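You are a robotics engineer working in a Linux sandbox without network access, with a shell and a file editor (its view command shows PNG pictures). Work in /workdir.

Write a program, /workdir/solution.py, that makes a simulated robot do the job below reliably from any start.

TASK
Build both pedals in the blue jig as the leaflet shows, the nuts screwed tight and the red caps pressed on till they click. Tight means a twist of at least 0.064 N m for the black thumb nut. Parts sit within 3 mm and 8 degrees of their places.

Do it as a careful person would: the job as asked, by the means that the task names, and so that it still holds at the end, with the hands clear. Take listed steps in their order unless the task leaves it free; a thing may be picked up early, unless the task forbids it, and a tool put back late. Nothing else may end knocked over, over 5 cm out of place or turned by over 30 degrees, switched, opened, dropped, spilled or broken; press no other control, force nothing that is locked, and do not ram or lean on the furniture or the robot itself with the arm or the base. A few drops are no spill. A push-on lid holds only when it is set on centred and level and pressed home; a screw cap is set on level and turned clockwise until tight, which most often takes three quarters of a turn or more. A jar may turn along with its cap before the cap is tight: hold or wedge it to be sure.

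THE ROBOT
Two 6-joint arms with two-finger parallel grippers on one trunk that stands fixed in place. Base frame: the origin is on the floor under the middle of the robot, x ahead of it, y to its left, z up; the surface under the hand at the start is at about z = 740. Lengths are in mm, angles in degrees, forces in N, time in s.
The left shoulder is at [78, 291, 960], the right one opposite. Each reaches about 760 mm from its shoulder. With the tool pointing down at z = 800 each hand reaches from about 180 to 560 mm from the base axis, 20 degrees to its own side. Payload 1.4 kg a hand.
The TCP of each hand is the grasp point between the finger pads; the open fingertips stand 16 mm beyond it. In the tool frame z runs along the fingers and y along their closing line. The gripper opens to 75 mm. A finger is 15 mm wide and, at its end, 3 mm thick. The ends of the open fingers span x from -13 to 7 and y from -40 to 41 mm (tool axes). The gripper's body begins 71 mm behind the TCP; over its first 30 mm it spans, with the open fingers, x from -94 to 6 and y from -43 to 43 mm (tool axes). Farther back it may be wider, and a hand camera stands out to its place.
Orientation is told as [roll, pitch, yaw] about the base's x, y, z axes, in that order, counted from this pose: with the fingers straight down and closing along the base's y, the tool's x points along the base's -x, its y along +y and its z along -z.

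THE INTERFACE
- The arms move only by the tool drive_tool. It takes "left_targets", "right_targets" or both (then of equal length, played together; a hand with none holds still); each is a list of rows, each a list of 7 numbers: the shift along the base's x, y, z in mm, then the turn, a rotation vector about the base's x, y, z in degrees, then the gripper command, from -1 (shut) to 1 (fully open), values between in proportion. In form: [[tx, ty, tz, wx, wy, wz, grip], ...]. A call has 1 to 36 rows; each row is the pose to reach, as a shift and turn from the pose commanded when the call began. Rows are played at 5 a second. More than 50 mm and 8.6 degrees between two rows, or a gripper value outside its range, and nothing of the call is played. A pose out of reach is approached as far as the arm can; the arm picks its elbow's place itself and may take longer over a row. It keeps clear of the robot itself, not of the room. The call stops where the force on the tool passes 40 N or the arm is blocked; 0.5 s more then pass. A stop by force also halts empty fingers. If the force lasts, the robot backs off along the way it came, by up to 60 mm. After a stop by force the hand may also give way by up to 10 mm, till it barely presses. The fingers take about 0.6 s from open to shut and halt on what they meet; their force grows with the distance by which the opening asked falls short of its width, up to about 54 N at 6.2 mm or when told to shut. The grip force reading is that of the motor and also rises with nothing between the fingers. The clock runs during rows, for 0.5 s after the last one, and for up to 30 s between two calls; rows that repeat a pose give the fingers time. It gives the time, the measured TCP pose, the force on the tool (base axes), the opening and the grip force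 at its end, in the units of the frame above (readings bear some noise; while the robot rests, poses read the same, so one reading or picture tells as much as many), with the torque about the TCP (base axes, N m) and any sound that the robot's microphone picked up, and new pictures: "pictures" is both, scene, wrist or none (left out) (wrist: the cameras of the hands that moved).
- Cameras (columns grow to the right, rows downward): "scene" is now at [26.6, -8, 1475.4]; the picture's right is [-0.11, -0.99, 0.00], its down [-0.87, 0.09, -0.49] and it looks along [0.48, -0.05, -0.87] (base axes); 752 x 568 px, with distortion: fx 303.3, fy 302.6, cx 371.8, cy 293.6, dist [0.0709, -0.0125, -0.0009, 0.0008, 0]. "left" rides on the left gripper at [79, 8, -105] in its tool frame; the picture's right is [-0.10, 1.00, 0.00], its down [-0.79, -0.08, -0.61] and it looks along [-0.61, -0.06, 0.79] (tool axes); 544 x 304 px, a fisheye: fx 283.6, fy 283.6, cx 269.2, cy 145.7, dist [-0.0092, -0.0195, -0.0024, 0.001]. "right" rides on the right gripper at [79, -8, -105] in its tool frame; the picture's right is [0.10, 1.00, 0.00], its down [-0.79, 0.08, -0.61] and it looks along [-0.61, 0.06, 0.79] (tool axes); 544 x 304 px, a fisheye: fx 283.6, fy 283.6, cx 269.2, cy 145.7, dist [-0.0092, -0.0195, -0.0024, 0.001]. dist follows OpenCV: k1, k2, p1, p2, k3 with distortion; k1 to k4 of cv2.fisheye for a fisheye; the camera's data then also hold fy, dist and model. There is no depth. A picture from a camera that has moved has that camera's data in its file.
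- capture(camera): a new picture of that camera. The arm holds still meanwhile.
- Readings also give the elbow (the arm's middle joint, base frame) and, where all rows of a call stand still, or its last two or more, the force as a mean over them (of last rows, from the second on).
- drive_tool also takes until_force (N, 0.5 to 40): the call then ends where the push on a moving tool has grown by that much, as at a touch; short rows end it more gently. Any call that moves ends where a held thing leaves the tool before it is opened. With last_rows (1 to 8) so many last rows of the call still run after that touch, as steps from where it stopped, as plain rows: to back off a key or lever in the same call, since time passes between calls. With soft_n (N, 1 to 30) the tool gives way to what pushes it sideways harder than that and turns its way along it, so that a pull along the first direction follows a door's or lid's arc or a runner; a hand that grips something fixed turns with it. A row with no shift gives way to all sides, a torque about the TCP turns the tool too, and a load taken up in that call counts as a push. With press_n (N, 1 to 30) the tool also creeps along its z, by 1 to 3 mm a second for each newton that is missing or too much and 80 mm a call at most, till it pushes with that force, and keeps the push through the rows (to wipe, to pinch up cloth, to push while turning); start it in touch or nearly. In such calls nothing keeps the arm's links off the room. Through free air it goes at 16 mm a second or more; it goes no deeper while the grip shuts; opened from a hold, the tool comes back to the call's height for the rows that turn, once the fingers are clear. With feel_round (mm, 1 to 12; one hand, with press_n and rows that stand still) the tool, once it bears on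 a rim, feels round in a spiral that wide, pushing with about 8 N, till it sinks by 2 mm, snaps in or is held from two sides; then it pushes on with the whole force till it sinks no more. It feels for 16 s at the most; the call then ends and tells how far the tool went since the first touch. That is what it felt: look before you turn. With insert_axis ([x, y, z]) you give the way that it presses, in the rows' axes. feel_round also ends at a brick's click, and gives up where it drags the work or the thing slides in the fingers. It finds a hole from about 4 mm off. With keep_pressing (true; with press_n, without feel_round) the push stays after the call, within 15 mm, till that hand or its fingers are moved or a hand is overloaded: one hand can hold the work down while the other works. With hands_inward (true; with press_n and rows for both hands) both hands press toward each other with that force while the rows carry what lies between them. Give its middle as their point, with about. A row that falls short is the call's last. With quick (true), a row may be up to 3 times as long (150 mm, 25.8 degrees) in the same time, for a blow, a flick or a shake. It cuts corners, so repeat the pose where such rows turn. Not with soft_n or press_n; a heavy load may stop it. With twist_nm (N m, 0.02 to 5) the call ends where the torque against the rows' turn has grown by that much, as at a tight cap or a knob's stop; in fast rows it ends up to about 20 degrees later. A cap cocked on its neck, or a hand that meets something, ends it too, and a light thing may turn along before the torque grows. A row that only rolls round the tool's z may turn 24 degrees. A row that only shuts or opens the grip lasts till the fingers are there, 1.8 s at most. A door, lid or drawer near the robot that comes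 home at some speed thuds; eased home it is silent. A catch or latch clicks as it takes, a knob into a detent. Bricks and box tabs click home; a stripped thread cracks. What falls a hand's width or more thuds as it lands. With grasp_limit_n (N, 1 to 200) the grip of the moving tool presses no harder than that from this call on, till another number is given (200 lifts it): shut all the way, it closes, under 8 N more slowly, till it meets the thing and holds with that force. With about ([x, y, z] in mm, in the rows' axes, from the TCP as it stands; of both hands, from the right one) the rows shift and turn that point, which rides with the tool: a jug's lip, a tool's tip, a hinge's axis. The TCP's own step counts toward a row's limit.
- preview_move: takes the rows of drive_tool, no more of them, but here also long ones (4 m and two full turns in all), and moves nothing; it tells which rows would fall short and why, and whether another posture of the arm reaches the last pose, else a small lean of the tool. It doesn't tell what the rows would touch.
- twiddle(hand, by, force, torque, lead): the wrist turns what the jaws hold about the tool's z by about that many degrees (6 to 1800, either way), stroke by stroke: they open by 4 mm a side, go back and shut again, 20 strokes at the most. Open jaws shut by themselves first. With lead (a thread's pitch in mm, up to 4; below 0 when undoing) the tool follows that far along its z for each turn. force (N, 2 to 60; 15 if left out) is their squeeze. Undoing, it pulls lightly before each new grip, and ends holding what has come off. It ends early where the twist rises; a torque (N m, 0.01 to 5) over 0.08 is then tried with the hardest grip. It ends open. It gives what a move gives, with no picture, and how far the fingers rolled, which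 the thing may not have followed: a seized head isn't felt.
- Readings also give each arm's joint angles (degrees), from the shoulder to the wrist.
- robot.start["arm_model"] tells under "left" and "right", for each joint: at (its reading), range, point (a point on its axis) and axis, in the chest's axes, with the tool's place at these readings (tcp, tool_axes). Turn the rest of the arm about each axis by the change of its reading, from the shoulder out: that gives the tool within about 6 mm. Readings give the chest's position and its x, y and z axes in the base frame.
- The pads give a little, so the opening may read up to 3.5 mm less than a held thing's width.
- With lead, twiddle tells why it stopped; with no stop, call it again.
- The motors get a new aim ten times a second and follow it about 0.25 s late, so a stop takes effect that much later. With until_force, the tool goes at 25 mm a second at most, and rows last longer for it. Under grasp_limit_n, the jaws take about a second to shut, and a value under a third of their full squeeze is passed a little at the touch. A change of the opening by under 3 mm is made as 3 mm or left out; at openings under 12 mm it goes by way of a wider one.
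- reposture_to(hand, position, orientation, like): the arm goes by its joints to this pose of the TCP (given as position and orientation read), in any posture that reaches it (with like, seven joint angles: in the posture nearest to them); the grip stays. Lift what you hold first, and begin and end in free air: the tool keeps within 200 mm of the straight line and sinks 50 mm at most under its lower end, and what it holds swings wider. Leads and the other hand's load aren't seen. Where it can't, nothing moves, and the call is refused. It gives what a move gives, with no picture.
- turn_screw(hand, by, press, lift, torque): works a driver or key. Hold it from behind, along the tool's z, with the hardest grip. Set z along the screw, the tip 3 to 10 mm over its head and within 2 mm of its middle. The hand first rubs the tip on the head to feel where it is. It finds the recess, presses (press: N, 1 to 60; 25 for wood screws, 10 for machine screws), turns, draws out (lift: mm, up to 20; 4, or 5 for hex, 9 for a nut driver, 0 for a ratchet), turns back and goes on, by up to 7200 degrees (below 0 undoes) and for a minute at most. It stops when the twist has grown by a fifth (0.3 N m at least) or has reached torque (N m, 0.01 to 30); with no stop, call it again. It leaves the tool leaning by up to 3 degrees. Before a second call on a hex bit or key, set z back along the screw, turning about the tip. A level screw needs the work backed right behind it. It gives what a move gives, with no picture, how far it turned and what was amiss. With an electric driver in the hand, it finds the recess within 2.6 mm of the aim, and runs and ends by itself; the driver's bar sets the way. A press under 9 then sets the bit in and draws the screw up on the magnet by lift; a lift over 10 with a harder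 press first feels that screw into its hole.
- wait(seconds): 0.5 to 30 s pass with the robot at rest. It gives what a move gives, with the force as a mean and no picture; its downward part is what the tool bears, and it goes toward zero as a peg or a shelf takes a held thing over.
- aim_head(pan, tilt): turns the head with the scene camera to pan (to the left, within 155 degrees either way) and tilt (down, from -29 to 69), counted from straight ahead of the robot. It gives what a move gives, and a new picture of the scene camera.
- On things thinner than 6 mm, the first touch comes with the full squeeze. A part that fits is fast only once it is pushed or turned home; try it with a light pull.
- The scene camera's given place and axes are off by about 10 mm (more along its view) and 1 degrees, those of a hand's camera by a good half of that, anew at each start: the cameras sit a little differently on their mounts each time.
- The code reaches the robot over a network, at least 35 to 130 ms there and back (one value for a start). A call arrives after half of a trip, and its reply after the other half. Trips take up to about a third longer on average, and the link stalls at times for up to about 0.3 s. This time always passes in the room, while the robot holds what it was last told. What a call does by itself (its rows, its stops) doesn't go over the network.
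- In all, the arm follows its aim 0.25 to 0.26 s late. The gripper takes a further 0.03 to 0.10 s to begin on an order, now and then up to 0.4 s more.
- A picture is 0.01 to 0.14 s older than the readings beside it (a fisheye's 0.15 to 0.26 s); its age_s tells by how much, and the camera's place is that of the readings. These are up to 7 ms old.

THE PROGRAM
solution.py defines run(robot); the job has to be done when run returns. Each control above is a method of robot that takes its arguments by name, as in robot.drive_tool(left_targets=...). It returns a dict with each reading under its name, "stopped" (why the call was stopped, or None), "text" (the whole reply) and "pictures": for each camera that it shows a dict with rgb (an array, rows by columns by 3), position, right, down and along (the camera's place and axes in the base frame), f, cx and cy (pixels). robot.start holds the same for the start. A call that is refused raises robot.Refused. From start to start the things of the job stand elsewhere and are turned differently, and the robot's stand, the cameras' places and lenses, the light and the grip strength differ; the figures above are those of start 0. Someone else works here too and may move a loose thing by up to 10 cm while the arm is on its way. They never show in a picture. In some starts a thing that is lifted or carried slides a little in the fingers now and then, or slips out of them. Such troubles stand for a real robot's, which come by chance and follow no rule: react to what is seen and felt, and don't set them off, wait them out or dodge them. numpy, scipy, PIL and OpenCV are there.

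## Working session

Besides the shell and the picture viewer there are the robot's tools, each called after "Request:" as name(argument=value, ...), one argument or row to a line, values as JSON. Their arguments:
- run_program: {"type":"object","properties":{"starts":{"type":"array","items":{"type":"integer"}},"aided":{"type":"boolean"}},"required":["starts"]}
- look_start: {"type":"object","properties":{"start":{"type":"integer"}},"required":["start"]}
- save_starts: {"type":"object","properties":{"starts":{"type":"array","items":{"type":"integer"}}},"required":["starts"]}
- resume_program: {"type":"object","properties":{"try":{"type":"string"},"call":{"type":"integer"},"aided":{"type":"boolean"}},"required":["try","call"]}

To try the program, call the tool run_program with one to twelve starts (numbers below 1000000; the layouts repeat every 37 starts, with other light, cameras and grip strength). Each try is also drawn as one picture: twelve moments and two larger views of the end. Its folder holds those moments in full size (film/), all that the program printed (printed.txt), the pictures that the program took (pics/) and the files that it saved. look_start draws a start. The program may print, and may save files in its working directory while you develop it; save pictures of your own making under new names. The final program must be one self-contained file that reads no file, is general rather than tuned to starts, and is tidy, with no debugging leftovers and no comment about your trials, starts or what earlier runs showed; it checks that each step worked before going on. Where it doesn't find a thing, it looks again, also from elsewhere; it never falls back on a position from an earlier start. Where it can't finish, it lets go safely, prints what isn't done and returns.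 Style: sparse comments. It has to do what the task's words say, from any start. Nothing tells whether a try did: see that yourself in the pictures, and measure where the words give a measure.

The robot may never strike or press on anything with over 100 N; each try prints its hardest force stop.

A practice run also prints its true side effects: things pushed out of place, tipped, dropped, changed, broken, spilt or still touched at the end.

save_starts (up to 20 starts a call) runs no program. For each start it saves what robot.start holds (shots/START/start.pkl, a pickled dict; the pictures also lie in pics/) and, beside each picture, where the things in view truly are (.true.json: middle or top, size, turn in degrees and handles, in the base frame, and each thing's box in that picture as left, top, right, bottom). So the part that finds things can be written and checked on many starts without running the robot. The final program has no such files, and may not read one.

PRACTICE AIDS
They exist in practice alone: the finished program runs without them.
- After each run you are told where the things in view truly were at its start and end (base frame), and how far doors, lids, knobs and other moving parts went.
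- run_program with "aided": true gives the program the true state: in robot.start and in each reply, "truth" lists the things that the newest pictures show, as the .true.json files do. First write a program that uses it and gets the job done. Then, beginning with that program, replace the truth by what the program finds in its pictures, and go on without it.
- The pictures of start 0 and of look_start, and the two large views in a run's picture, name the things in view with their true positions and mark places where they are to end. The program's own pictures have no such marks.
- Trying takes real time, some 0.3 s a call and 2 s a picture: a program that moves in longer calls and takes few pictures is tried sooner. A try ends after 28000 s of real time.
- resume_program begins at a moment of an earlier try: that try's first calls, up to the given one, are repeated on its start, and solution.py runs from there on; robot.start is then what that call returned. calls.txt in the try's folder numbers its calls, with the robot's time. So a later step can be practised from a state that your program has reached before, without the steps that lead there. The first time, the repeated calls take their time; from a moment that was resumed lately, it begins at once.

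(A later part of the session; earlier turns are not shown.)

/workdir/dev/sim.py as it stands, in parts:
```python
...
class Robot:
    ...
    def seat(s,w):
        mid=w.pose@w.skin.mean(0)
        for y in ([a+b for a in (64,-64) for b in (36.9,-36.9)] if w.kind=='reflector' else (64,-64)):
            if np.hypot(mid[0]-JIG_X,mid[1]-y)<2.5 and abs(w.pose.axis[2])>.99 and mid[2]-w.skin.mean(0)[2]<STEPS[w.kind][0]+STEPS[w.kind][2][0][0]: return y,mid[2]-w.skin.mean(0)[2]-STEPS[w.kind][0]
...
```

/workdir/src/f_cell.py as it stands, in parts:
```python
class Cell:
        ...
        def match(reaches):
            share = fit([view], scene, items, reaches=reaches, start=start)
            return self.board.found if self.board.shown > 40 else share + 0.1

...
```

```bash
cd /workdir; grep -h 'TEXT' runs/0{17,18,19,20,21,22,23,24,25}_*/log.txt | sed -E 's/.*TEXT c[0-9]+ //' | cut -c1-60 | sort | uniq -c | sort -rn | head
```

```text
     19 heard: snap
     17 heard: thud
      9 left hand out of reach, approached as far as the arm can: ro
      2 stopped in row 5 (right hand): the held thing left the tool;
      1 stopped in row 8 (left hand): the held thing left the tool; 
      1 stopped in row 13 (right hand): the held thing left the tool
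      1 right hand out of reach, approached as far as the arm can: rgrep: runs/018_*/log.txt: No such file or directory
grep: runs/023_*/log.txt: No such file or directory
```

```bash
cd /workdir; cat > t22.py <<'E'
import re,glob,sys,numpy as np
rows={}
for d in sorted(glob.glob('/workdir/runs/02[1-9]_*')+glob.glob('/workdir/runs/03*')):
    if len(sys.argv)>1 and not any(a in d for a in sys.argv[1:]): continue
    kind=None;last=''
    for l in open(d+'/log.txt'):
        m=re.match(r'pick ([a-z ]+) \[.*?\] (\w)\(.*?\)\((\S+),(\S+?)\)',l)
        if m: kind,tilt=m.group(1),int(m.group(4))
        m=re.match(r'    miss (\S+) (\S+) (\S+)',l)
        if m: last=[float(x) for x in m.groups()]
        m=re.match(r'  edge (\d+) at (\S+) \[(\S+) (\S+)\] gap \S+ F\[(\S+) (\S+) (\S+)\] lag\[(\S+) (\S+) (\S+)\]',l)
        if m:
            e,h,a,c,fx,fy,fz,lx,ly,lz=map(float,m.groups())
            rows.setdefault((kind,int(e)),[]).append((e-h,a,c,fz,np.hypot(lx,ly),lz,tilt,last,d[-11:].replace('_start','s')))
for k,v in sorted(rows.items()):
    v.sort(); d=np.array([x[0] for x in v])
    print(k,len(v),'depth pct',np.percentile(d,[10,25,50,90]).round(1))
    for x in v:
        if x[0]<3.6 and not(k[0]=='cap' and k[1]==7 and x[0]>2): print('     d%.1f off %.1f %.1f Fz %.1f lag %.1f %.1f tilt %d miss %s %s'%x)
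E
python3 t22.py
```

```text
Traceback (most recent call last):
  File "/workdir/t22.py", line 6, in <module>
    for l in open(d+'/log.txt'):
             ~~~~^^^^^^^^^^^^^^
FileNotFoundError: [Errno 2] No such file or directory: '/workdir/runs/023_start0/log.txt'
```

```bash
cd /workdir; sed -i "s/^    kind=None;last=''/    if not glob.glob(d+'\/log.txt'): continue\n    kind=None;last=''/" t22.py; python3 t22.py; grep -c 'heard: thud' runs/02[15]*/log.txt
```

```text
('body', 7) 28 depth pct [4.3 4.8 5.7 6.3]
     d-0.5 off 4.3 -1.2 Fz 6.4 lag 4.2 4.6 tilt 25 miss [-0.6, -0.4, 1.1] /024s0
     d-0.2 off 5.7 -0.1 Fz 3.0 lag 4.1 4.4 tilt 25 miss [-0.9, 0.3, -2.5] /024s0
('body', 10) 26 depth pct [3.1 3.7 4.  5.2]
     d2.6 off 0.3 -0.3 Fz 1.8 lag 0.3 3.4 tilt 40 miss [0.7, -0.5, 1.3] 025s70
     d2.7 off 0.8 1.5 Fz 3.7 lag 1.1 2.7 tilt 30 miss [-1.6, 0.4, 0.8] 025s93
     d2.8 off 0.2 -0.0 Fz 3.9 lag 0.5 2.8 tilt 15 miss [0.8, -0.1, 1.4] 021s60
     d3.4 off -1.1 -0.2 Fz 3.3 lag 1.2 2.6 tilt 20 miss [-1.6, -0.2, -1.5] 025s44
     d3.5 off 1.3 -0.3 Fz 6.1 lag 0.9 2.5 tilt 25 miss [-0.6, -0.4, 1.1] /024s0
     d3.6 off -0.5 -0.2 Fz 5.5 lag 1.2 2.4 tilt 25 miss [-1.4, 0.1, -0.5] 025s45
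('body', 89) 26 depth pct [5.6 6.1 6.7 8. ]
('body', 96) 26 depth pct [6.  6.2 6.7 7.9]
('bush', 16) 14 depth pct [4.9 5.3 5.9 7. ]
('cap', 7) 18 depth pct [-5.9  3.3  3.8  5.1]
     d-8.5 off 12.5 -0.8 Fz 5.7 lag 12.8 13.1 tilt 40 miss [4.4, -0.3, 4.1] 025s39
     d-7.7 off 6.3 -0.0 Fz 5.3 lag 6.2 13.1 tilt 40 miss [2.1, -0.4, 4.6] 025s39
     d-5.2 off 6.7 0.3 Fz 4.6 lag 5.9 10.6 tilt 40 miss [0.9, 0.4, 2.3] 025s39
('cap', 23) 15 depth pct [3.8 4.5 5.  6.3]
('large bearing', 96) 31 depth pct [4.1 5.1 6.2 7.3]
     d-9.8 off 1.8 3.7 Fz 7.2 lag 4.0 12.9 tilt -55 miss [0.6, 1.9, 4.1] 024s13
     d-8.6 off 2.2 4.4 Fz 6.3 lag 3.6 11.6 tilt -55 miss [0.2, 1.5, 3.0] 024s13
('nut', 8) 14 depth pct [1.8 1.9 2.3 3. ]
     d1.8 off -0.1 -0.2 Fz -0.9 lag 0.7 2.7 tilt 15 miss [-0.0, 0.3, -1.2] 021s47
     d1.8 off 0.4 0.3 Fz 2.3 lag 1.0 2.9 tilt 30 miss [0.2, -0.2, -0.7] 021s52
     d1.8 off 0.9 0.5 Fz 3.8 lag 1.6 3.4 tilt 35 miss [0.1, 0.1, 0.6] 025s62
     d1.8 off 1.3 0.7 Fz 5.1 lag 1.1 3.9 tilt 30 miss [0.7, -0.4, 0.4] 025s70
     d2.1 off 0.4 -0.2 Fz 7.1 lag 0.6 2.9 tilt 10 miss [-0.0, 0.4, -0.4] 021s60
     d2.1 off 1.6 1.2 Fz 4.1 lag 1.6 2.9 tilt 30 miss [-0.4, 1.7, -0.9] 025s39
     d2.2 off 1.3 0.1 Fz 3.4 lag 1.4 3.1 tilt 30 miss [-0.5, 0.1, 0.5] 021s52
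     d2.4 off -0.4 -0.3 Fz 7.4 lag 0.5 3.0 tilt 15 miss [-0.5, 0.3, 0.1] 021s60
     d2.5 off 1.1 0.7 Fz 2.6 lag 1.0 2.9 tilt 35 miss [-0.1, -0.4, -0.2] 025s70
     d2.8 off 0.6 0.0 Fz 4.1 lag 0.7 2.5 tilt 30 miss [-0.6, 0.0, -2.1] 025s62
     d2.9 off 0.6 -0.3 Fz 6.8 lag 0.9 2.6 tilt 15 miss [1.0, -0.0, 0.8] 025s44
     d2.9 off 0.6 0.1 Fz 2.3 lag 0.7 2.6 tilt 10 miss [-0.0, 0.4, -0.1] 021s47
     d3.0 off 0.1 -0.0 Fz 2.3 lag 0.7 2.5 tilt 40 miss [0.5, -0.2, -1.5] 025s39
     d3.3 off 0.1 0.4 Fz 6.2 lag 0.1 2.3 tilt 0 miss [-1.1, 0.3, -0.5] 025s44
('reflector', 52) 24 depth pct [4.6 5.  5.4 6.3]
('seal', 100) 32 depth pct [4.9 5.1 5.6 6.6]
('small bearing', 13) 1 depth pct [6.5 6.5 6.5 6.5]
('small bearing', 22) 20 depth pct [3.8 4.4 5.2 6.6]
     d1.6 off 6.6 0.7 Fz 5.6 lag 6.5 4.1 tilt 30 miss [0.4, 0.1, -2.0] 025s40
     d1.7 off 3.3 -0.2 Fz 2.1 lag 3.1 3.9 tilt 30 miss [0.3, -0.4, 0.0] 021s52
('spindle', 5) 38 depth pct [4.5 4.8 5.  5.4]
('spindle', 11) 40 depth pct [4.4 4.7 5.4 6.1]
     d-4.7 off 10.9 1.2 Fz 10.7 lag 9.4 11.3 tilt 25 miss [1.1, 0.6, 0.2] 021s52
     d-0.2 off 1.0 -1.8 Fz 9.1 lag 1.1 4.5 tilt 10 miss [-0.9, 0.5, -1.0] 021s47
     d3.6 off 0.2 -0.3 Fz 0.7 lag 0.3 2.2 tilt 25 miss [-0.3, -0.2, -2.1] 021s52
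('spindle', 16) 38 depth pct [4.5 4.9 5.4 6.3]
runs/021_start47/log.txt:0
runs/021_start52/log.txt:0
runs/021_start56/log.txt:0
runs/021_start60/log.txt:0
runs/025_start39/log.txt:0
runs/025_start40/log.txt:0
runs/025_start44/log.txt:0
runs/025_start45/log.txt:0
runs/025_start48/log.txt:0
runs/025_start62/log.txt:0
runs/025_start70/log.txt:0
runs/025_start93/log.txt:0
```

```bash
cd /workdir; cat >> t22.py <<'E'
print()
for k in [('seal',100),('large bearing',96),('body',96),('cap',23),('small bearing',22),('bush',16),('reflector',52),('spindle',16)]:
    for lo,hi in((-60,19),(20,60)):
        v=np.array([(x[0],x[1],x[2],x[7][0],x[7][1],x[7][2]) for x in rows[k] if lo<=x[6]<=hi and x[0]>3])
        if len(v): print(k,lo,len(v),'depth/away/across/miss',v.mean(0).round(1),v.std(0).round(1), 'corr away~miss %.2f'%np.corrcoef(v[:,1],v[:,3])[0,1])
E
python3 t22.py | tail -16
```

```text
('seal', 100) -60 11 depth/away/across/miss [ 5.9 -0.2 -0.1 -0.1  0.1 -0.1] [0.8 0.5 0.8 0.8 0.4 0.8] corr away~miss 0.45
('seal', 100) 20 21 depth/away/across/miss [ 5.6  0.  -0.1  0.1 -0.1 -0. ] [0.7 0.5 0.6 0.7 0.4 1.3] corr away~miss 0.09
('large bearing', 96) -60 10 depth/away/across/miss [6.3 0.  0.  0.2 0.2 0.1] [2.  0.4 0.3 0.4 0.4 1. ] corr away~miss 0.29
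('large bearing', 96) 20 19 depth/away/across/miss [ 6.2 -0.3  0.2 -0.3  0.  -0.4] [1.2 0.5 0.7 0.6 0.5 1. ] corr away~miss 0.33
('body', 96) -60 3 depth/away/across/miss [ 6.4 -0.9 -0.5 -0.2  0.1 -1.1] [0.2 0.5 0.5 0.3 0.4 1. ] corr away~miss -0.89
('body', 96) 20 23 depth/away/across/miss [ 6.9 -1.4 -0.2 -0.7 -0.1 -1.2] [1.  0.8 0.5 0.7 0.5 1. ] corr away~miss 0.35
('cap', 23) -60 5 depth/away/across/miss [ 5.2 -0.1 -0.2 -0.2 -0.  -0.1] [0.7 0.5 0.3 0.5 0.3 1.3] corr away~miss 0.37
('cap', 23) 20 10 depth/away/across/miss [ 5.1 -0.6  0.4 -0.1  0.5 -0.2] [1.1 0.7 0.6 0.7 0.5 1.4] corr away~miss 0.10
('small bearing', 22) -60 7 depth/away/across/miss [ 5.5  0.1  0.  -0.2  0.  -0.7] [0.7 0.4 0.2 0.4 0.3 1. ] corr away~miss 0.23
('small bearing', 22) 20 11 depth/away/across/miss [ 5.7  0.5 -0.3  0.6 -0.2 -0.1] [1.3 0.6 0.5 0.7 0.3 1.3] corr away~miss 0.22
('bush', 16) -60 6 depth/away/across/miss [ 6.2 -0.3 -0.1  0.3 -0.1 -0.6] [0.8 0.4 0.3 0.4 0.4 0.6] corr away~miss -0.60
('bush', 16) 20 8 depth/away/across/miss [ 5.7 -0.1  0.1  0.3  0.1 -0.1] [0.9 0.6 0.4 0.7 0.4 1.5] corr away~miss 0.41
('reflector', 52) -60 12 depth/away/across/miss [ 5.7 -0.   0.1  0.3  0.  -0.2] [0.6 0.3 0.7 0.7 0.3 0.7] corr away~miss 0.37
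('reflector', 52) 20 12 depth/away/across/miss [ 5.2  0.6  0.2 -0.  -0.   0.3] [0.6 0.5 0.4 0.7 0.2 1.3] corr away~miss 0.13
('spindle', 16) -60 19 depth/away/across/miss [ 5.3 -0.   0.  -0.3  0.  -0.1] [0.7 0.5 0.3 0.7 0.3 1.2] corr away~miss 0.65
('spindle', 16) 20 19 depth/away/across/miss [ 5.5 -0.2  0.  -0.5  0.2 -0.4] [0.7 0.6 0.3 0.6 0.4 1. ] corr away~miss 0.39
```

```bash
cd /workdir; cat > t23.py <<'E'
import re,glob,sys,numpy as np
rows={};seat={}
for d in sorted(glob.glob('/workdir/runs/02[15-9]_*')+glob.glob('/workdir/runs/03*')):
    if len(sys.argv)>1 and not any(a in d for a in sys.argv[1:]): continue
    if not glob.glob(d+'/log.txt'): continue
    kind=None;held=False
    for l in open(d+'/log.txt'):
        m=re.match(r'pick ([a-z ]+) \[.*?\] (\w)\(.*?\)\((\S+),(\S+?)\)',l)
        if m: kind,tilt,held=m.group(1),int(m.group(4)),False
        if l.startswith('  shut'): held=True
        m=re.match(r'  #(\d+) .*?\| %s (\d+) (\S+)'%kind,l)
        if m and held is not None: rows.setdefault((kind,'held' if held else 'loose','flat' if tilt>=25 else 'steep'),[]).append((float(m.group(3)),int(m.group(2)),d[-11:].replace('_start','s').strip('/')+'#'+m.group(1)))
        m=re.match(r'  in seat ([a-z ]+) \[.*?\] (\S+) (\d+) (\w+)',l)
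        if m: held=None; seat.setdefault(m.group(1),[]).append(m.group(2)+('' if m.group(4)=='True' else '!'))
        if l.startswith('  down'): held=None
        if 'SLID' in l: print(d[-11:],kind,l.strip())
for k,v in sorted(rows.items()):
    v.sort(); f=np.array([x[0] for x in v]); print(k,len(v),np.percentile(f,[5,25,50,90]).round(2),'shown',int(np.median([x[1] for x in v])),[x[2] for x in v[:3]])
for k,v in seat.items(): print(k,*sorted(v))
E
python3 t23.py
```

```text
021_start47 cap SLID [-2.4 0.1 2.7][-0.1 -0.2 -0.3] 0.60
021_start47 reflector SLID [0.8 0.4 -1.7][-0.7 1.1 -1.6] 0.89
021_start60 spindle SLID [7.1 0.9 9.3][-0.3 4.8 2.3] 0.85
025_start39 large bearing SLID [-2.8 0.0 8.4][-0.1 13.3 0.5] 0.64
025_start39 small bearing SLID [1.8 0.1 1.0][-0.0 15.5 -0.1] 0.82
025_start39 cap SLID [4.1 0.5 -4.4][-0.1 15.2 1.6] 0.56
025_start40 spindle SLID [-0.0 -0.6 9.5][-1.9 -3.2 -4.8] 0.82
025_start40 body SLID [-0.5 -0.3 5.5][0.2 -3.9 -0.3] 0.65
025_start44 body SLID [7.2 -0.4 -2.2][-0.4 3.8 -0.6] 0.57
025_start44 reflector SLID [0.1 0.2 -6.6][0.1 -0.9 0.1] 0.62
025_start44 reflector SLID [-1.9 -0.3 4.9][0.5 -3.6 0.5] 0.82
025_start62 cap SLID [-0.8 -0.0 1.0][0.0 4.1 0.0] 0.86
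025_start62 cap SLID [-3.4 -0.1 3.1][0.0 -1.2 0.1] 0.60
025_start70 cap SLID [-2.7 -0.9 -1.9][0.2 2.2 -2.5] 0.64
025_start93 small bearing SLID [0.5 0.4 -6.9][-1.6 24.0 5.2] 0.62
025_start93 small bearing SLID [6.4 0.2 0.5][0.8 3.7 -3.9] 0.59
('body', 'held', 'flat') 100 [0.4  0.59 0.64 0.71] shown 346 ['025s40#86', '025s62#98', '021s60#50']
('body', 'held', 'steep') 76 [0.34 0.5  0.56 0.66] shown 345 ['025s45#72', '025s45#73', '025s44#70']
('body', 'loose', 'flat') 60 [0.41 0.53 0.6  0.7 ] shown 371 ['025s70#60', '025s39#74', '025s39#75']
('body', 'loose', 'steep') 60 [0.44 0.5  0.57 0.64] shown 331 ['021s52#88', '025s45#61', '021s52#87']
('bush', 'held', 'flat') 26 [0.34 0.46 0.53 0.7 ] shown 30 ['025s39#151', '025s39#152', '025s39#150']
('bush', 'held', 'steep') 21 [0.37 0.72 0.77 0.89] shown 30 ['025s44#115', '025s44#122', '021s60#100']
('bush', 'loose', 'flat') 16 [0.6  0.68 0.72 0.78] shown 43 ['025s62#146', '025s70#106', '021s52#139']
('bush', 'loose', 'steep') 13 [0.28 0.48 0.55 0.83] shown 43 ['025s44#114', '025s44#113', '025s44#121']
('cap', 'held', 'flat') 89 [0.12 0.49 0.63 0.71] shown 69 ['025s39#258', '025s39#261', '025s39#260']
('cap', 'held', 'steep') 47 [0.41 0.5  0.54 0.62] shown 62 ['021s47#162', '021s60#155', '025s45#22']
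('cap', 'loose', 'flat') 42 [0.   0.23 0.44 0.83] shown 48 ['021s52#31', '021s52#32', '025s39#16']
('cap', 'loose', 'steep') 40 [0.24 0.37 0.58 0.79] shown 51 ['025s62#23', '025s45#20', '025s62#24']
('large bearing', 'held', 'flat') 44 [0.53 0.64 0.7  0.78] shown 54 ['025s39#58', '025s45#59', '025s39#57']
('large bearing', 'held', 'steep') 17 [0.64 0.67 0.69 0.78] shown 88 ['021s60#38', '021s47#53', '021s47#54']
('large bearing', 'loose', 'flat') 41 [0.56 0.64 0.67 0.73] shown 78 ['025s39#53', '021s56#38', '021s56#36']
('large bearing', 'loose', 'steep') 14 [0.64 0.68 0.7  0.74] shown 107 ['021s47#58', '021s47#51', '021s60#36']
('nut', 'held', 'flat') 41 [0.68 0.73 0.78 0.84] shown 38 ['021s52#175', '025s70#118', '025s70#122']
('nut', 'held', 'steep') 26 [0.38 0.43 0.47 0.77] shown 36 ['025s44#128', '021s47#114', '025s44#146']
('nut', 'loose', 'flat') 21 [0.83 0.85 0.88 0.94] shown 53 ['025s39#156', '021s52#174', '025s62#186']
('nut', 'loose', 'steep') 12 [0.7  0.85 0.88 0.94] shown 53 ['025s44#126', '021s60#105', '021s60#126']
('reflector', 'held', 'flat') 41 [0.7  0.77 0.84 0.88] shown 56 ['021s52#233', '021s52#253', '025s70#222']
('reflector', 'held', 'steep') 44 [0.57 0.7  0.78 0.88] shown 51 ['025s44#220', '021s60#169', '021s47#188']
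('reflector', 'loose', 'flat') 30 [0.46 0.6  0.76 0.9 ] shown 50 ['025s70#221', '025s70#214', '021s52#231']
('reflector', 'loose', 'steep') 26 [0.48 0.54 0.66 0.92] shown 48 ['025s44#219', '021s47#186', '021s47#195']
('seal', 'held', 'flat') 41 [0.2  0.28 0.34 0.5 ] shown 52 ['025s40#48', '025s40#49', '025s48#40']
('seal', 'held', 'steep') 18 [0.39 0.44 0.62 0.74] shown 54 ['021s60#32', '021s60#33', '025s45#46']
('seal', 'loose', 'flat') 43 [0.47 0.56 0.62 0.8 ] shown 67 ['025s40#46', '025s93#25', '025s40#45']
('seal', 'loose', 'steep') 16 [0.43 0.67 0.76 0.8 ] shown 62 ['021s60#31', '025s45#45', '025s44#35']
('small bearing', 'held', 'flat') 51 [0.21 0.29 0.37 0.49] shown 39 ['025s40#102', '025s40#103', '025s62#125']
('small bearing', 'held', 'steep') 23 [0.44 0.62 0.72 0.79] shown 44 ['025s44#101', '025s44#98', '025s44#100']
('small bearing', 'loose', 'flat') 31 [0.4  0.48 0.56 0.67] shown 54 ['025s39#125', '025s39#124', '025s39#126']
('small bearing', 'loose', 'steep') 15 [0.6  0.63 0.67 0.75] shown 61 ['025s44#96', '021s47#87', '025s44#106']
('spindle', 'held', 'flat') 52 [0.76 0.83 0.88 0.95] shown 80 ['025s40#38', '021s52#40', '025s45#35']
('spindle', 'held', 'steep') 39 [0.74 0.8  0.85 0.91] shown 82 ['021s60#19', '021s56#18', '025s93#18']
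('spindle', 'loose', 'flat') 30 [0.69 0.88 0.93 0.98] shown 79 ['025s70#17', '025s70#18', '021s52#38']
('spindle', 'loose', 'steep') 21 [0.88 0.89 0.92 0.94] shown 100 ['021s47#34', '025s48#32', '025s44#19']
spindle 0.80 0.81 0.82 0.82 0.83 0.85 0.85 0.85 0.86 0.86 0.87 0.89 0.90 0.90 0.91 0.92 0.92 0.93 0.94 0.95 0.96 0.97 0.98 0.99
seal 0.35! 0.35! 0.35! 0.38 0.49 0.52 0.53 0.54 0.57 0.57 0.59 0.60 0.60 0.62 0.62 0.62 0.64 0.64 0.66 0.70 0.71 0.72 0.80 0.80 0.80 0.81 0.88
large bearing 0.46 0.48 0.49 0.52 0.54 0.54 0.55 0.55 0.55 0.59 0.59 0.61 0.62 0.62 0.62 0.62 0.64 0.65 0.67 0.67 0.67 0.83
body 0.50 0.52 0.54 0.55 0.55 0.56 0.57 0.57 0.57 0.58 0.60 0.61 0.62 0.63 0.64 0.64 0.66 0.66 0.66 0.68
small bearing 0.35! 0.35! 0.35! 0.35! 0.35! 0.35! 0.35! 0.35! 0.35! 0.35! 0.35! 0.35! 0.35! 0.35! 0.35! 0.35! 0.36 0.39 0.40 0.44 0.47 0.51 0.55 0.56 0.57 0.57 0.60 0.61 0.61 0.62 0.67 0.68 0.70 0.76 0.81 0.83 0.88 0.89 0.91 0.93 0.94 0.98
bush 0.46 0.46 0.48 0.50 0.52 0.54 0.55 0.59 0.62 0.65 0.65 0.65 0.66 0.68
nut 0.72 0.75 0.78 0.78 0.79 0.82 0.83 0.84 0.84 0.86 0.87 0.90 0.90 0.91
cap 0.38! 0.38! 0.38! 0.38! 0.38! 0.38! 0.38! 0.38! 0.38! 0.38! 0.38! 0.38! 0.38! 0.55 0.58 0.58 0.61 0.63 0.64 0.64 0.71 0.72 0.76 0.79 0.80 0.83 0.85 0.86 0.88 0.89 0.90 0.90 0.91 0.91 0.91 0.92 0.92 0.93 0.94 0.94 0.96 0.98
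reflector 0.38 0.43 0.46 0.47 0.49 0.49 0.54 0.54 0.57 0.57 0.60 0.61 0.62 0.63 0.67 0.67 0.68 0.68 0.69 0.70 0.74 0.75 0.77 0.78
```

```bash
cd /workdir; wc -l src/*.py; cat mk.sh; ls; ls runs | tail -20
```

```text
   243 src/a_geometry.py
   133 src/b_model.py
   321 src/c_vision.py
   252 src/d_arm.py
   260 src/e_plan.py
   106 src/f_cell.py
   294 src/g_find.py
   220 src/h_work.py
   342 src/i_steps.py
    47 src/z_run.py
  2218 total
#!/bin/bash
# mk.sh [dev|final] [main file] [state file]
cd /workdir
if [ "$1" = final ]; then cat src/[a-z]_*.py | grep -v '#DEV' > solution.py
else cat src/[a-y]_*.py dev/hooks.py ${2:-src/z_run.py} > solution.py
 if [ -n "$3" ]; then python3 -c "import zlib,base64,sys; print('STATE=%r'%base64.b64encode(zlib.compress(open('$3','rb').read())))" >> solution.py; else echo "STATE=None" >> solution.py; fi
fi
python3 -m py_compile solution.py && wc -l solution.py
__pycache__
bak
dev
e1.py
lg.sh
mk.sh
mont.py
o1.txt
o2.txt
off
pics
runs
shots
solution.py
src
start0
sv.py
t1.py
t10.py
t11.py
t12.py
t13.py
t14.py
t15.py
t16.py
t17.py
t18.py
t19.py
t2.py
t20.py
t21.py
t22.py
t23.py
t3.py
t4.py
t5.py
t6.py
t7.py
t8.py
t9.py
tab.py
tab2.py
v.py
021_start52
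021_start56
021_start60
022_start0
022_start13
022_start19
022_start4
023_start0
024_start0
024_start13
024_start19
024_start4
025_start39
025_start40
025_start44
025_start45
025_start48
025_start62
025_start70
025_start93
```

```bash
cd /workdir; cat src/a_geometry.py src/b_model.py
```

```text
import contextlib
import functools
import itertools

import cv2
import numpy as np
from scipy.spatial import ConvexHull

X, Y, Z = np.eye(3)


def unit(v):
    return v / (np.linalg.norm(v, axis=-1, keepdims=True) + 1e-12)


def rot(w):
    return cv2.Rodrigues(np.asarray(w, float))[0]


def rotvec(R):
    w = np.array([R[2, 1] - R[1, 2], R[0, 2] - R[2, 0], R[1, 0] - R[0, 1]]) / 2
    s, c = np.linalg.norm(w), (np.trace(R) - 1) / 2
    if c < -0.99:
        return cv2.Rodrigues(np.ascontiguousarray(R))[0].ravel()
    return w if s < 1e-9 else w * np.arctan2(s, c) / s


def turn(axis, degrees):
    return rot(np.asarray(axis, float) * np.radians(degrees))


def angle(a, b):
    return float(np.degrees(np.arccos(np.clip(unit(a) @ unit(b), -1, 1))))


def wrap(degrees, period=360):
    return (degrees + period / 2) % period - period / 2


def swing(a, b):
    """The shortest rotation that takes direction a to direction b."""
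    return turn(unit(np.cross(a, b)), angle(a, b))


def square(R):
    u, _, v = np.linalg.svd(R)
    return u @ v


def spread(shift, degrees):
    """Covariance of a pose from standard deviations in mm and degrees."""
    return np.diag(np.r_[np.broadcast_to(shift, 3), np.radians(np.broadcast_to(degrees, 3))] ** 2)


def lever(r):
    """Maps a small motion (shift, turn) about one point to that about a point r away."""
    A = np.eye(6)
    A[:3, 3:] = [[0, r[2], -r[1]], [-r[2], 0, r[0]], [r[1], -r[0], 0]]
    return A


def hinged(r, shift, degrees):
    """Covariance of a pose that turns about a point r away from its origin."""
    return lever(-r) @ spread(shift, degrees) @ lever(-r).T


def both(R):
    return np.kron(np.eye(2), R)


class Pose:
    def __init__(self, p=(0, 0, 0), R=None):
        self.p = np.array(p, float)
        self.R = np.eye(3) if R is None else R

    def __matmul__(self, other):
        if isinstance(other, Pose):
            return Pose(self.p + self.R @ other.p, self.R @ other.R)
        return np.asarray(other, float) @ self.R.T + self.p

    def inv(self):
        return Pose(-self.p @ self.R, self.R.T)

    def local(self, points):
        return (points - self.p) @ self.R

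    def moved(self, x):
        return Pose(self.p + x[:3], rot(x[3:]) @ self.R)

    def shifted(self, d):
        return Pose(self.p + d, self.R)

    def turned(self, R, about):
        return Pose(about + R @ (self.p - about), R @ self.R)

    def minus(self, other):
        return np.r_[self.p - other.p, rotvec(self.R @ other.R.T)]

    @property
    def axis(self):
        return self.R[:, 2]

    @property
    def yaw(self):
        return float(np.degrees(np.arctan2(self.R[1, 0] - self.R[0, 1], self.R[0, 0] + self.R[1, 1])))


class Block:
    """A convex solid, given by its corners."""

    def __init__(self, corners, stuff, seen=True):
        self.corners = np.array(corners, float)
        self.stuff, self.seen = stuff, seen
        hull = ConvexHull(self.corners)
        eq = hull.equations
        self.planes = eq[np.unique(np.round(eq, 4) + 0.0, axis=0, return_index=True)[1]]
        edges = {}
        for i, (face, around) in enumerate(zip(hull.simplices, hull.neighbors)):
            for k, j in enumerate(around):
                if eq[i, :3] @ eq[j, :3] < 0.9999:
                    edges[tuple(sorted(np.delete(face, k)))] = (eq[i], eq[j])
        order = sorted(edges)
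        self.ends = self.corners[np.array(order)]
        self.sides = np.array([edges[e] for e in order])
        self.centre = (self.corners.min(0) + self.corners.max(0)) / 2
        self.radius = np.linalg.norm(self.corners - self.centre, axis=1).max()
        self.outlines = {}

    def outline(self, eye, step):
        if step not in self.outlines:
            span = self.ends[:, 1] - self.ends[:, 0]
            count = np.maximum(1, np.linalg.norm(span, axis=1) / step + 0.13).astype(int)
            edge = np.repeat(np.arange(len(count)), count)
            t = np.concatenate([(np.arange(n) + 0.5) / n for n in count])
            self.outlines[step] = self.ends[edge, 0] + span[edge] * t[:, None], unit(span)[edge], edge
        points, tangents, edge = self.outlines[step]
        return points, tangents, ((self.sides @ np.r_[eye, 1]).max(1) > 0)[edge]

    def cast(self, eye, rays):
        slope = rays @ self.planes[:, :3].T
        slope[np.abs(slope) < 1e-12] = 1e-12
        t = -(self.planes @ np.r_[eye, 1]) / slope
        entry = np.where(slope < 0, t, -np.inf)
        face, near = entry.argmax(1), entry.max(1)
        near[(near > np.where(slope > 0, t, np.inf).min(1)) | (near < 0)] = np.inf
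        return near, self.planes[face, :3], np.full(len(rays), self.stuff)

    def distance(self, points):
        out = points @ self.planes[:, :3].T + self.planes[:, 3]
        if len(self.planes) == 6:
            return np.where(out.max(1) > 0, np.linalg.norm(np.maximum(out, 0), axis=1), out.max(1))
        return out.max(1)

    def skin(self, step):
        return self.outline(self.centre, step)[0]


def box(x, y, z, stuff, seen=True):
    return Block([(a, b, c) for a in x for b in y for c in z], stuff, seen)


def prism(polygon, z, stuff):
    return Block([(a, b, c) for a, b in polygon for c in z], stuff)


def hexagon(flats, x=0.0, y=0.0):
    a = np.radians(np.arange(30, 390, 60))
    return np.c_[np.cos(a), np.sin(a)] * flats / np.sqrt(3) + (x, y)


class Turned:
    """A solid of revolution about z. Its profile runs (r, z[, stuff]) from the bottom outward, up and back in."""

    def __init__(self, profile, stuff, at=(0, 0), seen=True):
        self.at = np.array([at[0], at[1], 0.0])
        self.seen = seen
        self.stuffs = np.array([p[2] if len(p) > 2 else stuff for p in profile[:-1]])
        self.profile = np.array([p[:2] for p in profile], float)
        (self.r0, self.z0), (self.r1, self.z1) = self.profile[:-1].T, self.profile[1:].T
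        self.normal = unit(np.c_[self.z1 - self.z0, self.r0 - self.r1])
        self.flat = np.abs(self.z1 - self.z0) < 1e-9
        self.slope = (self.r1 - self.r0) / np.where(self.flat, 1, self.z1 - self.z0)
        self.low, self.high = self.profile[:, 1].min(), self.profile[:, 1].max()
        self.width = self.profile[:, 0].max()
        self.centre = self.at + Z * (self.low + self.high) / 2
        self.radius = np.hypot(self.width, (self.high - self.low) / 2)
        self.outlines = {}

    def outline(self, eye, step):
        if step not in self.outlines:
            rims = self.profile[:-1] if (self.profile[0] == self.profile[-1]).all() else self.profile
            points, tangents = [], []
            for r, z in rims[rims[:, 0] > 0]:
                a = np.linspace(0, 2 * np.pi, 4 * max(2, int(1.6 * r / step + 0.37)), endpoint=False)
                points.append(np.c_[r * np.cos(a), r * np.sin(a), 0 * a + z])
                tangents.append(np.c_[-np.sin(a), np.cos(a), 0 * a])
            count = np.where(self.flat | (self.z1 < self.z0), 0, (self.z1 - self.z0) / step + 0.63).astype(int)
            k = np.repeat(np.arange(len(count)), count)
            t = np.concatenate([(np.arange(n) + 0.5) / max(n, 1) for n in count])
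            self.outlines[step] = np.vstack(points), np.vstack(tangents), k, t
        points, tangents, k, t = self.outlines[step]
        e = eye - self.at
        z = self.z0[k] + t * (self.z1 - self.z0)[k]
        r = self.r0[k] + t * (self.r1 - self.r0)[k]
        c = (r + self.slope[k] * (e[2] - z)) / (np.hypot(e[0], e[1]) + 1e-9)
        half = np.arccos(np.clip(c, -1, 1))
        a = np.arctan2(e[1], e[0]) + np.r_[half, -half]
        r, z, s = np.tile(r, 2), np.tile(z, 2), np.tile(self.slope[k], 2)
        valid = np.r_[np.ones(len(points), bool), np.tile(np.abs(c) < 1, 2)]
        points = np.vstack([points, np.c_[r * np.cos(a), r * np.sin(a), z]])
        tangents = np.vstack([tangents, unit(np.c_[s * np.cos(a), s * np.sin(a), 1 + 0 * a])])
        return points + self.at, tangents, valid

    def cast(self, eye, rays):
        e = eye - self.at
        dx, dy, dz = rays.T[:, :, None]
        r_eye = self.r0 + self.slope * (e[2] - self.z0)
        a = dx * dx + dy * dy - (self.slope * dz) ** 2 + 1e-12
        b = e[0] * dx + e[1] * dy - r_eye * self.slope * dz
        disc = b * b - a * (e[0] ** 2 + e[1] ** 2 - r_eye ** 2)
        t = (-b - np.sign(self.z1 - self.z0) * np.sqrt(np.maximum(disc, 0))) / a
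        t = np.where(self.flat, (self.z0 - e[2]) / (dz + 1e-12), t)
        x, y, z = e[0] + t * dx, e[1] + t * dy, e[2] + t * dz
        r = np.hypot(x, y)
        inside = np.where(self.flat, (r - self.r0) * (r - self.r1) <= 0,
                          (disc > 0) & ((z - self.z0) * (z - self.z1) <= 0))
        t = np.where(inside & (t > 0), t, np.inf)
        k, i = t.argmin(1), np.arange(len(rays))
        radial = self.normal[k, 0] / (r[i, k] + 1e-9)
        return t[i, k], np.c_[x[i, k] * radial, y[i, k] * radial, self.normal[k, 1]], self.stuffs[k]

    def distance(self, points):
        q = points - self.at
        r, z = np.hypot(q[:, 0], q[:, 1])[:, None], q[:, 2:]
        dr, dz = self.r1 - self.r0, self.z1 - self.z0
        t = np.clip(((r - self.r0) * dr + (z - self.z0) * dz) / (dr * dr + dz * dz), 0, 1)
        gap = np.hypot(r - self.r0 - t * dr, z - self.z0 - t * dz).min(1)
        crossed = ((self.z0 > z) != (self.z1 > z)) & (self.r0 + self.slope * (z - self.z0) > r)
        return np.where(crossed.sum(1) % 2 == 1, -gap, gap)

    def skin(self, step):
        sides = [self.outline(self.centre + 1e4 * d, step) for d in (X, Y)]
        return np.vstack([p[ok] for p, _, ok in sides])


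# Shapes, in mm. The board's frame starts on its top, in the middle of the row of rings; x points to the jig.
(OTHER, WOOD, MAT, BLUE, SOCKET, WHITE, STAND, GREEN, BRASS, STEEL, MIRROR, ALLOY, DARK, RED, AMBER, BLACK, ROSE,
 PINK, MAROON, DUSK, FINGER) = range(21)
COLOURS = np.array([  # lit from above, and on an upright face
    [(120, 120, 120), (120, 120, 120)],
    [(195, 165, 118), (95, 78, 48)],
    [(102, 120, 95), (70, 84, 64)],
    [(58, 95, 118), (50, 64, 66)],
    [(12, 25, 33), (12, 25, 33)],
    [(225, 218, 195), (135, 126, 110)],
    [(140, 108, 68), (58, 39, 19)],
    [(36, 105, 52), (22, 62, 32)],
    [(190, 145, 45), (125, 82, 17)],
    [(160, 151, 140), (112, 96, 72)],
    [(95, 92, 86), (72, 66, 56)],
    [(150, 145, 132), (108, 98, 80)],
    [(35, 32, 28), (35, 32, 28)],
    [(190, 44, 36), (155, 33, 26)],
    [(255, 175, 90), (180, 95, 28)],
    [(72, 67, 58), (26, 21, 15)],
    [(78, 18, 16), (78, 18, 16)],
    [(185, 125, 112), (150, 70, 62)],
    [(55, 10, 8), (55, 10, 8)],
    [(90, 50, 50), (60, 13, 9)],
    [(45, 42, 38), (38, 34, 29)]], float)

TABLE_HEIGHT = 740.0
THICKNESS = 12.0
BOARD_X, BOARD_Y = (-41.7, 216.5), (-314.0, 314.0)
AREA = np.array([(-115, -410), (390, 410)])  # where parts may lie
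JIG_X, JIG_TOP, SOCKET_Y = 149.8, 20.0, 64.0
STAND_TOP = 10.0
RINGS = {  # place in the row, radius, bore, height, radius of its stand
    'large bearing': (45, 10.6, 6.0, 7.0, 9.0),
    'bush': (100, 6.5, 3.7, 8.0, 5.6),
    'seal': (155, 11.5, 6.1, 4.0, 9.5),
    'small bearing': (210, 8.5, 3.65, 6.0, 7.0),
    'nut': (265, 8.1, 3.55, 11.0, 6.5)}
CHANNEL_Y = 36.9
CAP = [(0, 25, MAROON), (10.8, 25, MAROON), (10.8, 0), (13, 0), (13, 22), (10, 27), (0, 27)]
POST = [(10.75, JIG_TOP), (16.9, JIG_TOP), (16.9, 42), (13.3, 42), (10.75, 37)]


def pillar(radius, top, at):
    return Turned([(0, 0), (radius, 0), (radius, top), (0, top)], STAND, at)


def board_solids():
    outline = [(JIG_X + a * (31.7 - u), b * (124.7 - v)) for a in (1, -1) for b in (1, -1) for u, v in ((0, 3), (3, 0))]
    solids = [box(BOARD_X, BOARD_Y, (-THICKNESS, 0), WOOD), box((-90, 370), (-365, 365), (-22, -11.2), MAT, False),
              prism(outline, (0, JIG_TOP), BLUE)]
    for s in (1, -1):
        solids.append(prism(hexagon(17.4, JIG_X, s * SOCKET_Y), (JIG_TOP - 0.3, JIG_TOP + 0.02), SOCKET))
        solids += [Block([(JIG_X + a * x, s * SOCKET_Y + b * y, z) for x, z in POST for y in (32, 42)], WHITE)
                   for a in (1, -1) for b in (1, -1)]
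        solids += [pillar(ring[4], STAND_TOP, (0, s * ring[0])) for ring in RINGS.values()]
        solids += [box((76.5, 99.5), (s * y - 8, s * y + 8), (0, 18.2), STAND) for y in (165, 220)]
        solids.append(pillar(13.9, 12.9, (102.9, s * 280)))
        solids.append(Turned([(0, 0), (12.8, 0), (12.8, 4), (9.7, 4), (9.7, 9.2), (0, 9.2)], STAND, (179.7, s * 214.8)))
    return solids


def bench_solids():
    """The bench, and the room beside and behind the mat that the hands stay out of."""
    spans = [((-115, 700), (-620, 620), (-60, -THICKNESS)), ((345, 700), (-620, 620), (-60, 45)), ((420, 700), (-620, 620), (-60, 400))]
    for s in (1, -1):
        spans += [((-115, 700), (s * 425, s * 620), (-60, 25)), ((-300, 700), (s * 575, s * 800), (-60, 600))]
    return [box(*span, OTHER, False) for span in spans]


def ring_solids(kind, stuff, face=None, rim=1.3):
    _, r, bore, h, _ = RINGS[kind]
    foot, top = ([(bore + 1.3, 0, face), (r - rim, 0)], [(r - rim, h, face), (bore + 1.3, h)]) if face else ([], [])
    return [Turned([(bore, 0), *foot, (r, 0), (r, h), *top, (bore, h), (bore, 0)], stuff)]


def body_solids():
    solids = [Turned([(10.8, 0), (12.9, 0), (12.9, 9.1), (10.1, 11.7), (10.1, 62.1), (12.9, 64.3), (12.9, 76), (10.4, 76),
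                      (10.4, 80), (8.65, 80, DARK), (8.65, 74, DARK), (6.6, 74, DARK), (6.6, 7), (10.8, 7), (10.8, 0)], ALLOY)]
    for s in (1, -1):
        solids += [box((-6.55, 6.55), (s * 10, s * 30.1), z, ALLOY) for z in ((6.8, 12.5), (57.1, 63.1))]
        solids.append(box((-9.65, 9.65), (s * 30.1, s * 33.1), (4, 65.8), ALLOY))
        for a in (1, -1):
            solids.append(box((a * 7.3, a * 9.65), (s * 33.1, s * 40.7), (4, 65.8), ALLOY))
            solids.append(box((a * 5.1, a * 9.65), (s * 40.7, s * 43.15), (4, 65.8), ALLOY))
    return solids + [box((-7.3, 7.3), (s * 33.1, s * 40.7), (14, 65.7), DARK, False) for s in (1, -1)]


SHAPES = {
    'spindle': [prism(hexagon(17.1), (11.3, 20), MIRROR),
                Turned([(0, 0), (6.5, 0), (6.5, 11.3), (0, 11.3)], MIRROR),
                Turned([(0, 20), (5.85, 20), (5.85, 32), (5, 34), (3.5, 94), (3.5, 111), (3, 111), (3, 120), (0, 120)], MIRROR)],
    'seal': ring_solids('seal', GREEN),
    'large bearing': ring_solids('large bearing', STEEL, DARK),
    'body': body_solids(),
    'small bearing': ring_solids('small bearing', STEEL, ROSE, 0.9),
    'bush': ring_solids('bush', BRASS),
    'nut': ring_solids('nut', BLACK),
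    'cap': [Turned(CAP, RED)],
    'reflector': [box((-6.85, 6.85), (-3.3, 3.3), (0, 59.7), AMBER)]}
SHADED = {'cap': [Turned(CAP, DUSK)]}  # as it looks between the fingers
LIT = {**SHAPES, 'small bearing': ring_solids('small bearing', STEEL, PINK, 0.9)}  # as they look in the open
STRAYS = ('body', 'cap')  # these have no fixed place

HOMES = ([(kind, (0, s * ring[0], STAND_TOP)) for kind, ring in RINGS.items() for s in (1, -1)]
         + [('reflector', (88, s * y, 0)) for y in (165, 220) for s in (1, -1)]
         + [('spindle', (102.9, s * 280, 2)) for s in (1, -1)])


def finger_blocks(gap, slack=0.0):
    tip = [(6.3, 0, 14), (6.3, 2.8, 14), (-5.7, -0.15, 14), (-5.7, 2.5, 14)]
    middle = [(6.4, 0, -13.2), (6.4, 7.55, -13.2), (-29.4, 0.6, -13.2), (-29.4, 2.5 + 4 * slack, -13.2)]
    root = [(6.6, 0, -45.2), (6.6, 20.7, -45.2), (-58.9, 2.9, -45.2), (-58.9, 4.5 + 14 * slack, -45.2)]
    blocks = []
    for s in (1, -1):
        blocks += [Block((np.array(corners) + Y * gap / 2) * (1, s, 1), FINGER) for corners in (tip + middle, middle + root)]
        blocks.append(box((-90, 6.6 + slack), (s * gap / 2, s * (gap / 2 + 24 + slack)), (-61 - 9 * slack, -45.2), FINGER, False))
    return blocks


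def finger_solids(gap):
    return finger_blocks(gap) + [box((-94, 6.5), (gap / 2 - 36, gap / 2 + 23), (-69, -57), FINGER, False),
                                 box((-94, 4), (-43, 43), (-101, -70), FINGER, False)]


def hand_solids(gap, lens):
    """The room that a hand takes, in its tool frame."""
    camera = [lens @ (x, y, z) for x in (-13, 13) for y in (-13, 13) for z in (-23, 2)]
    bar = [np.add(end, (0, y, z)) for end in ((0, 0, -110), lens @ (0, 0, -12)) for y in (-6, 6) for z in (-6, 6)]
    return finger_blocks(gap, 1) + [box((-95, 7), (-44, 44), (-101, -69), FINGER), box((-90, 0), (-45, 45), (-270, -101), FINGER),
                                    Block(camera, FINGER), Block(bar, FINGER)]
```

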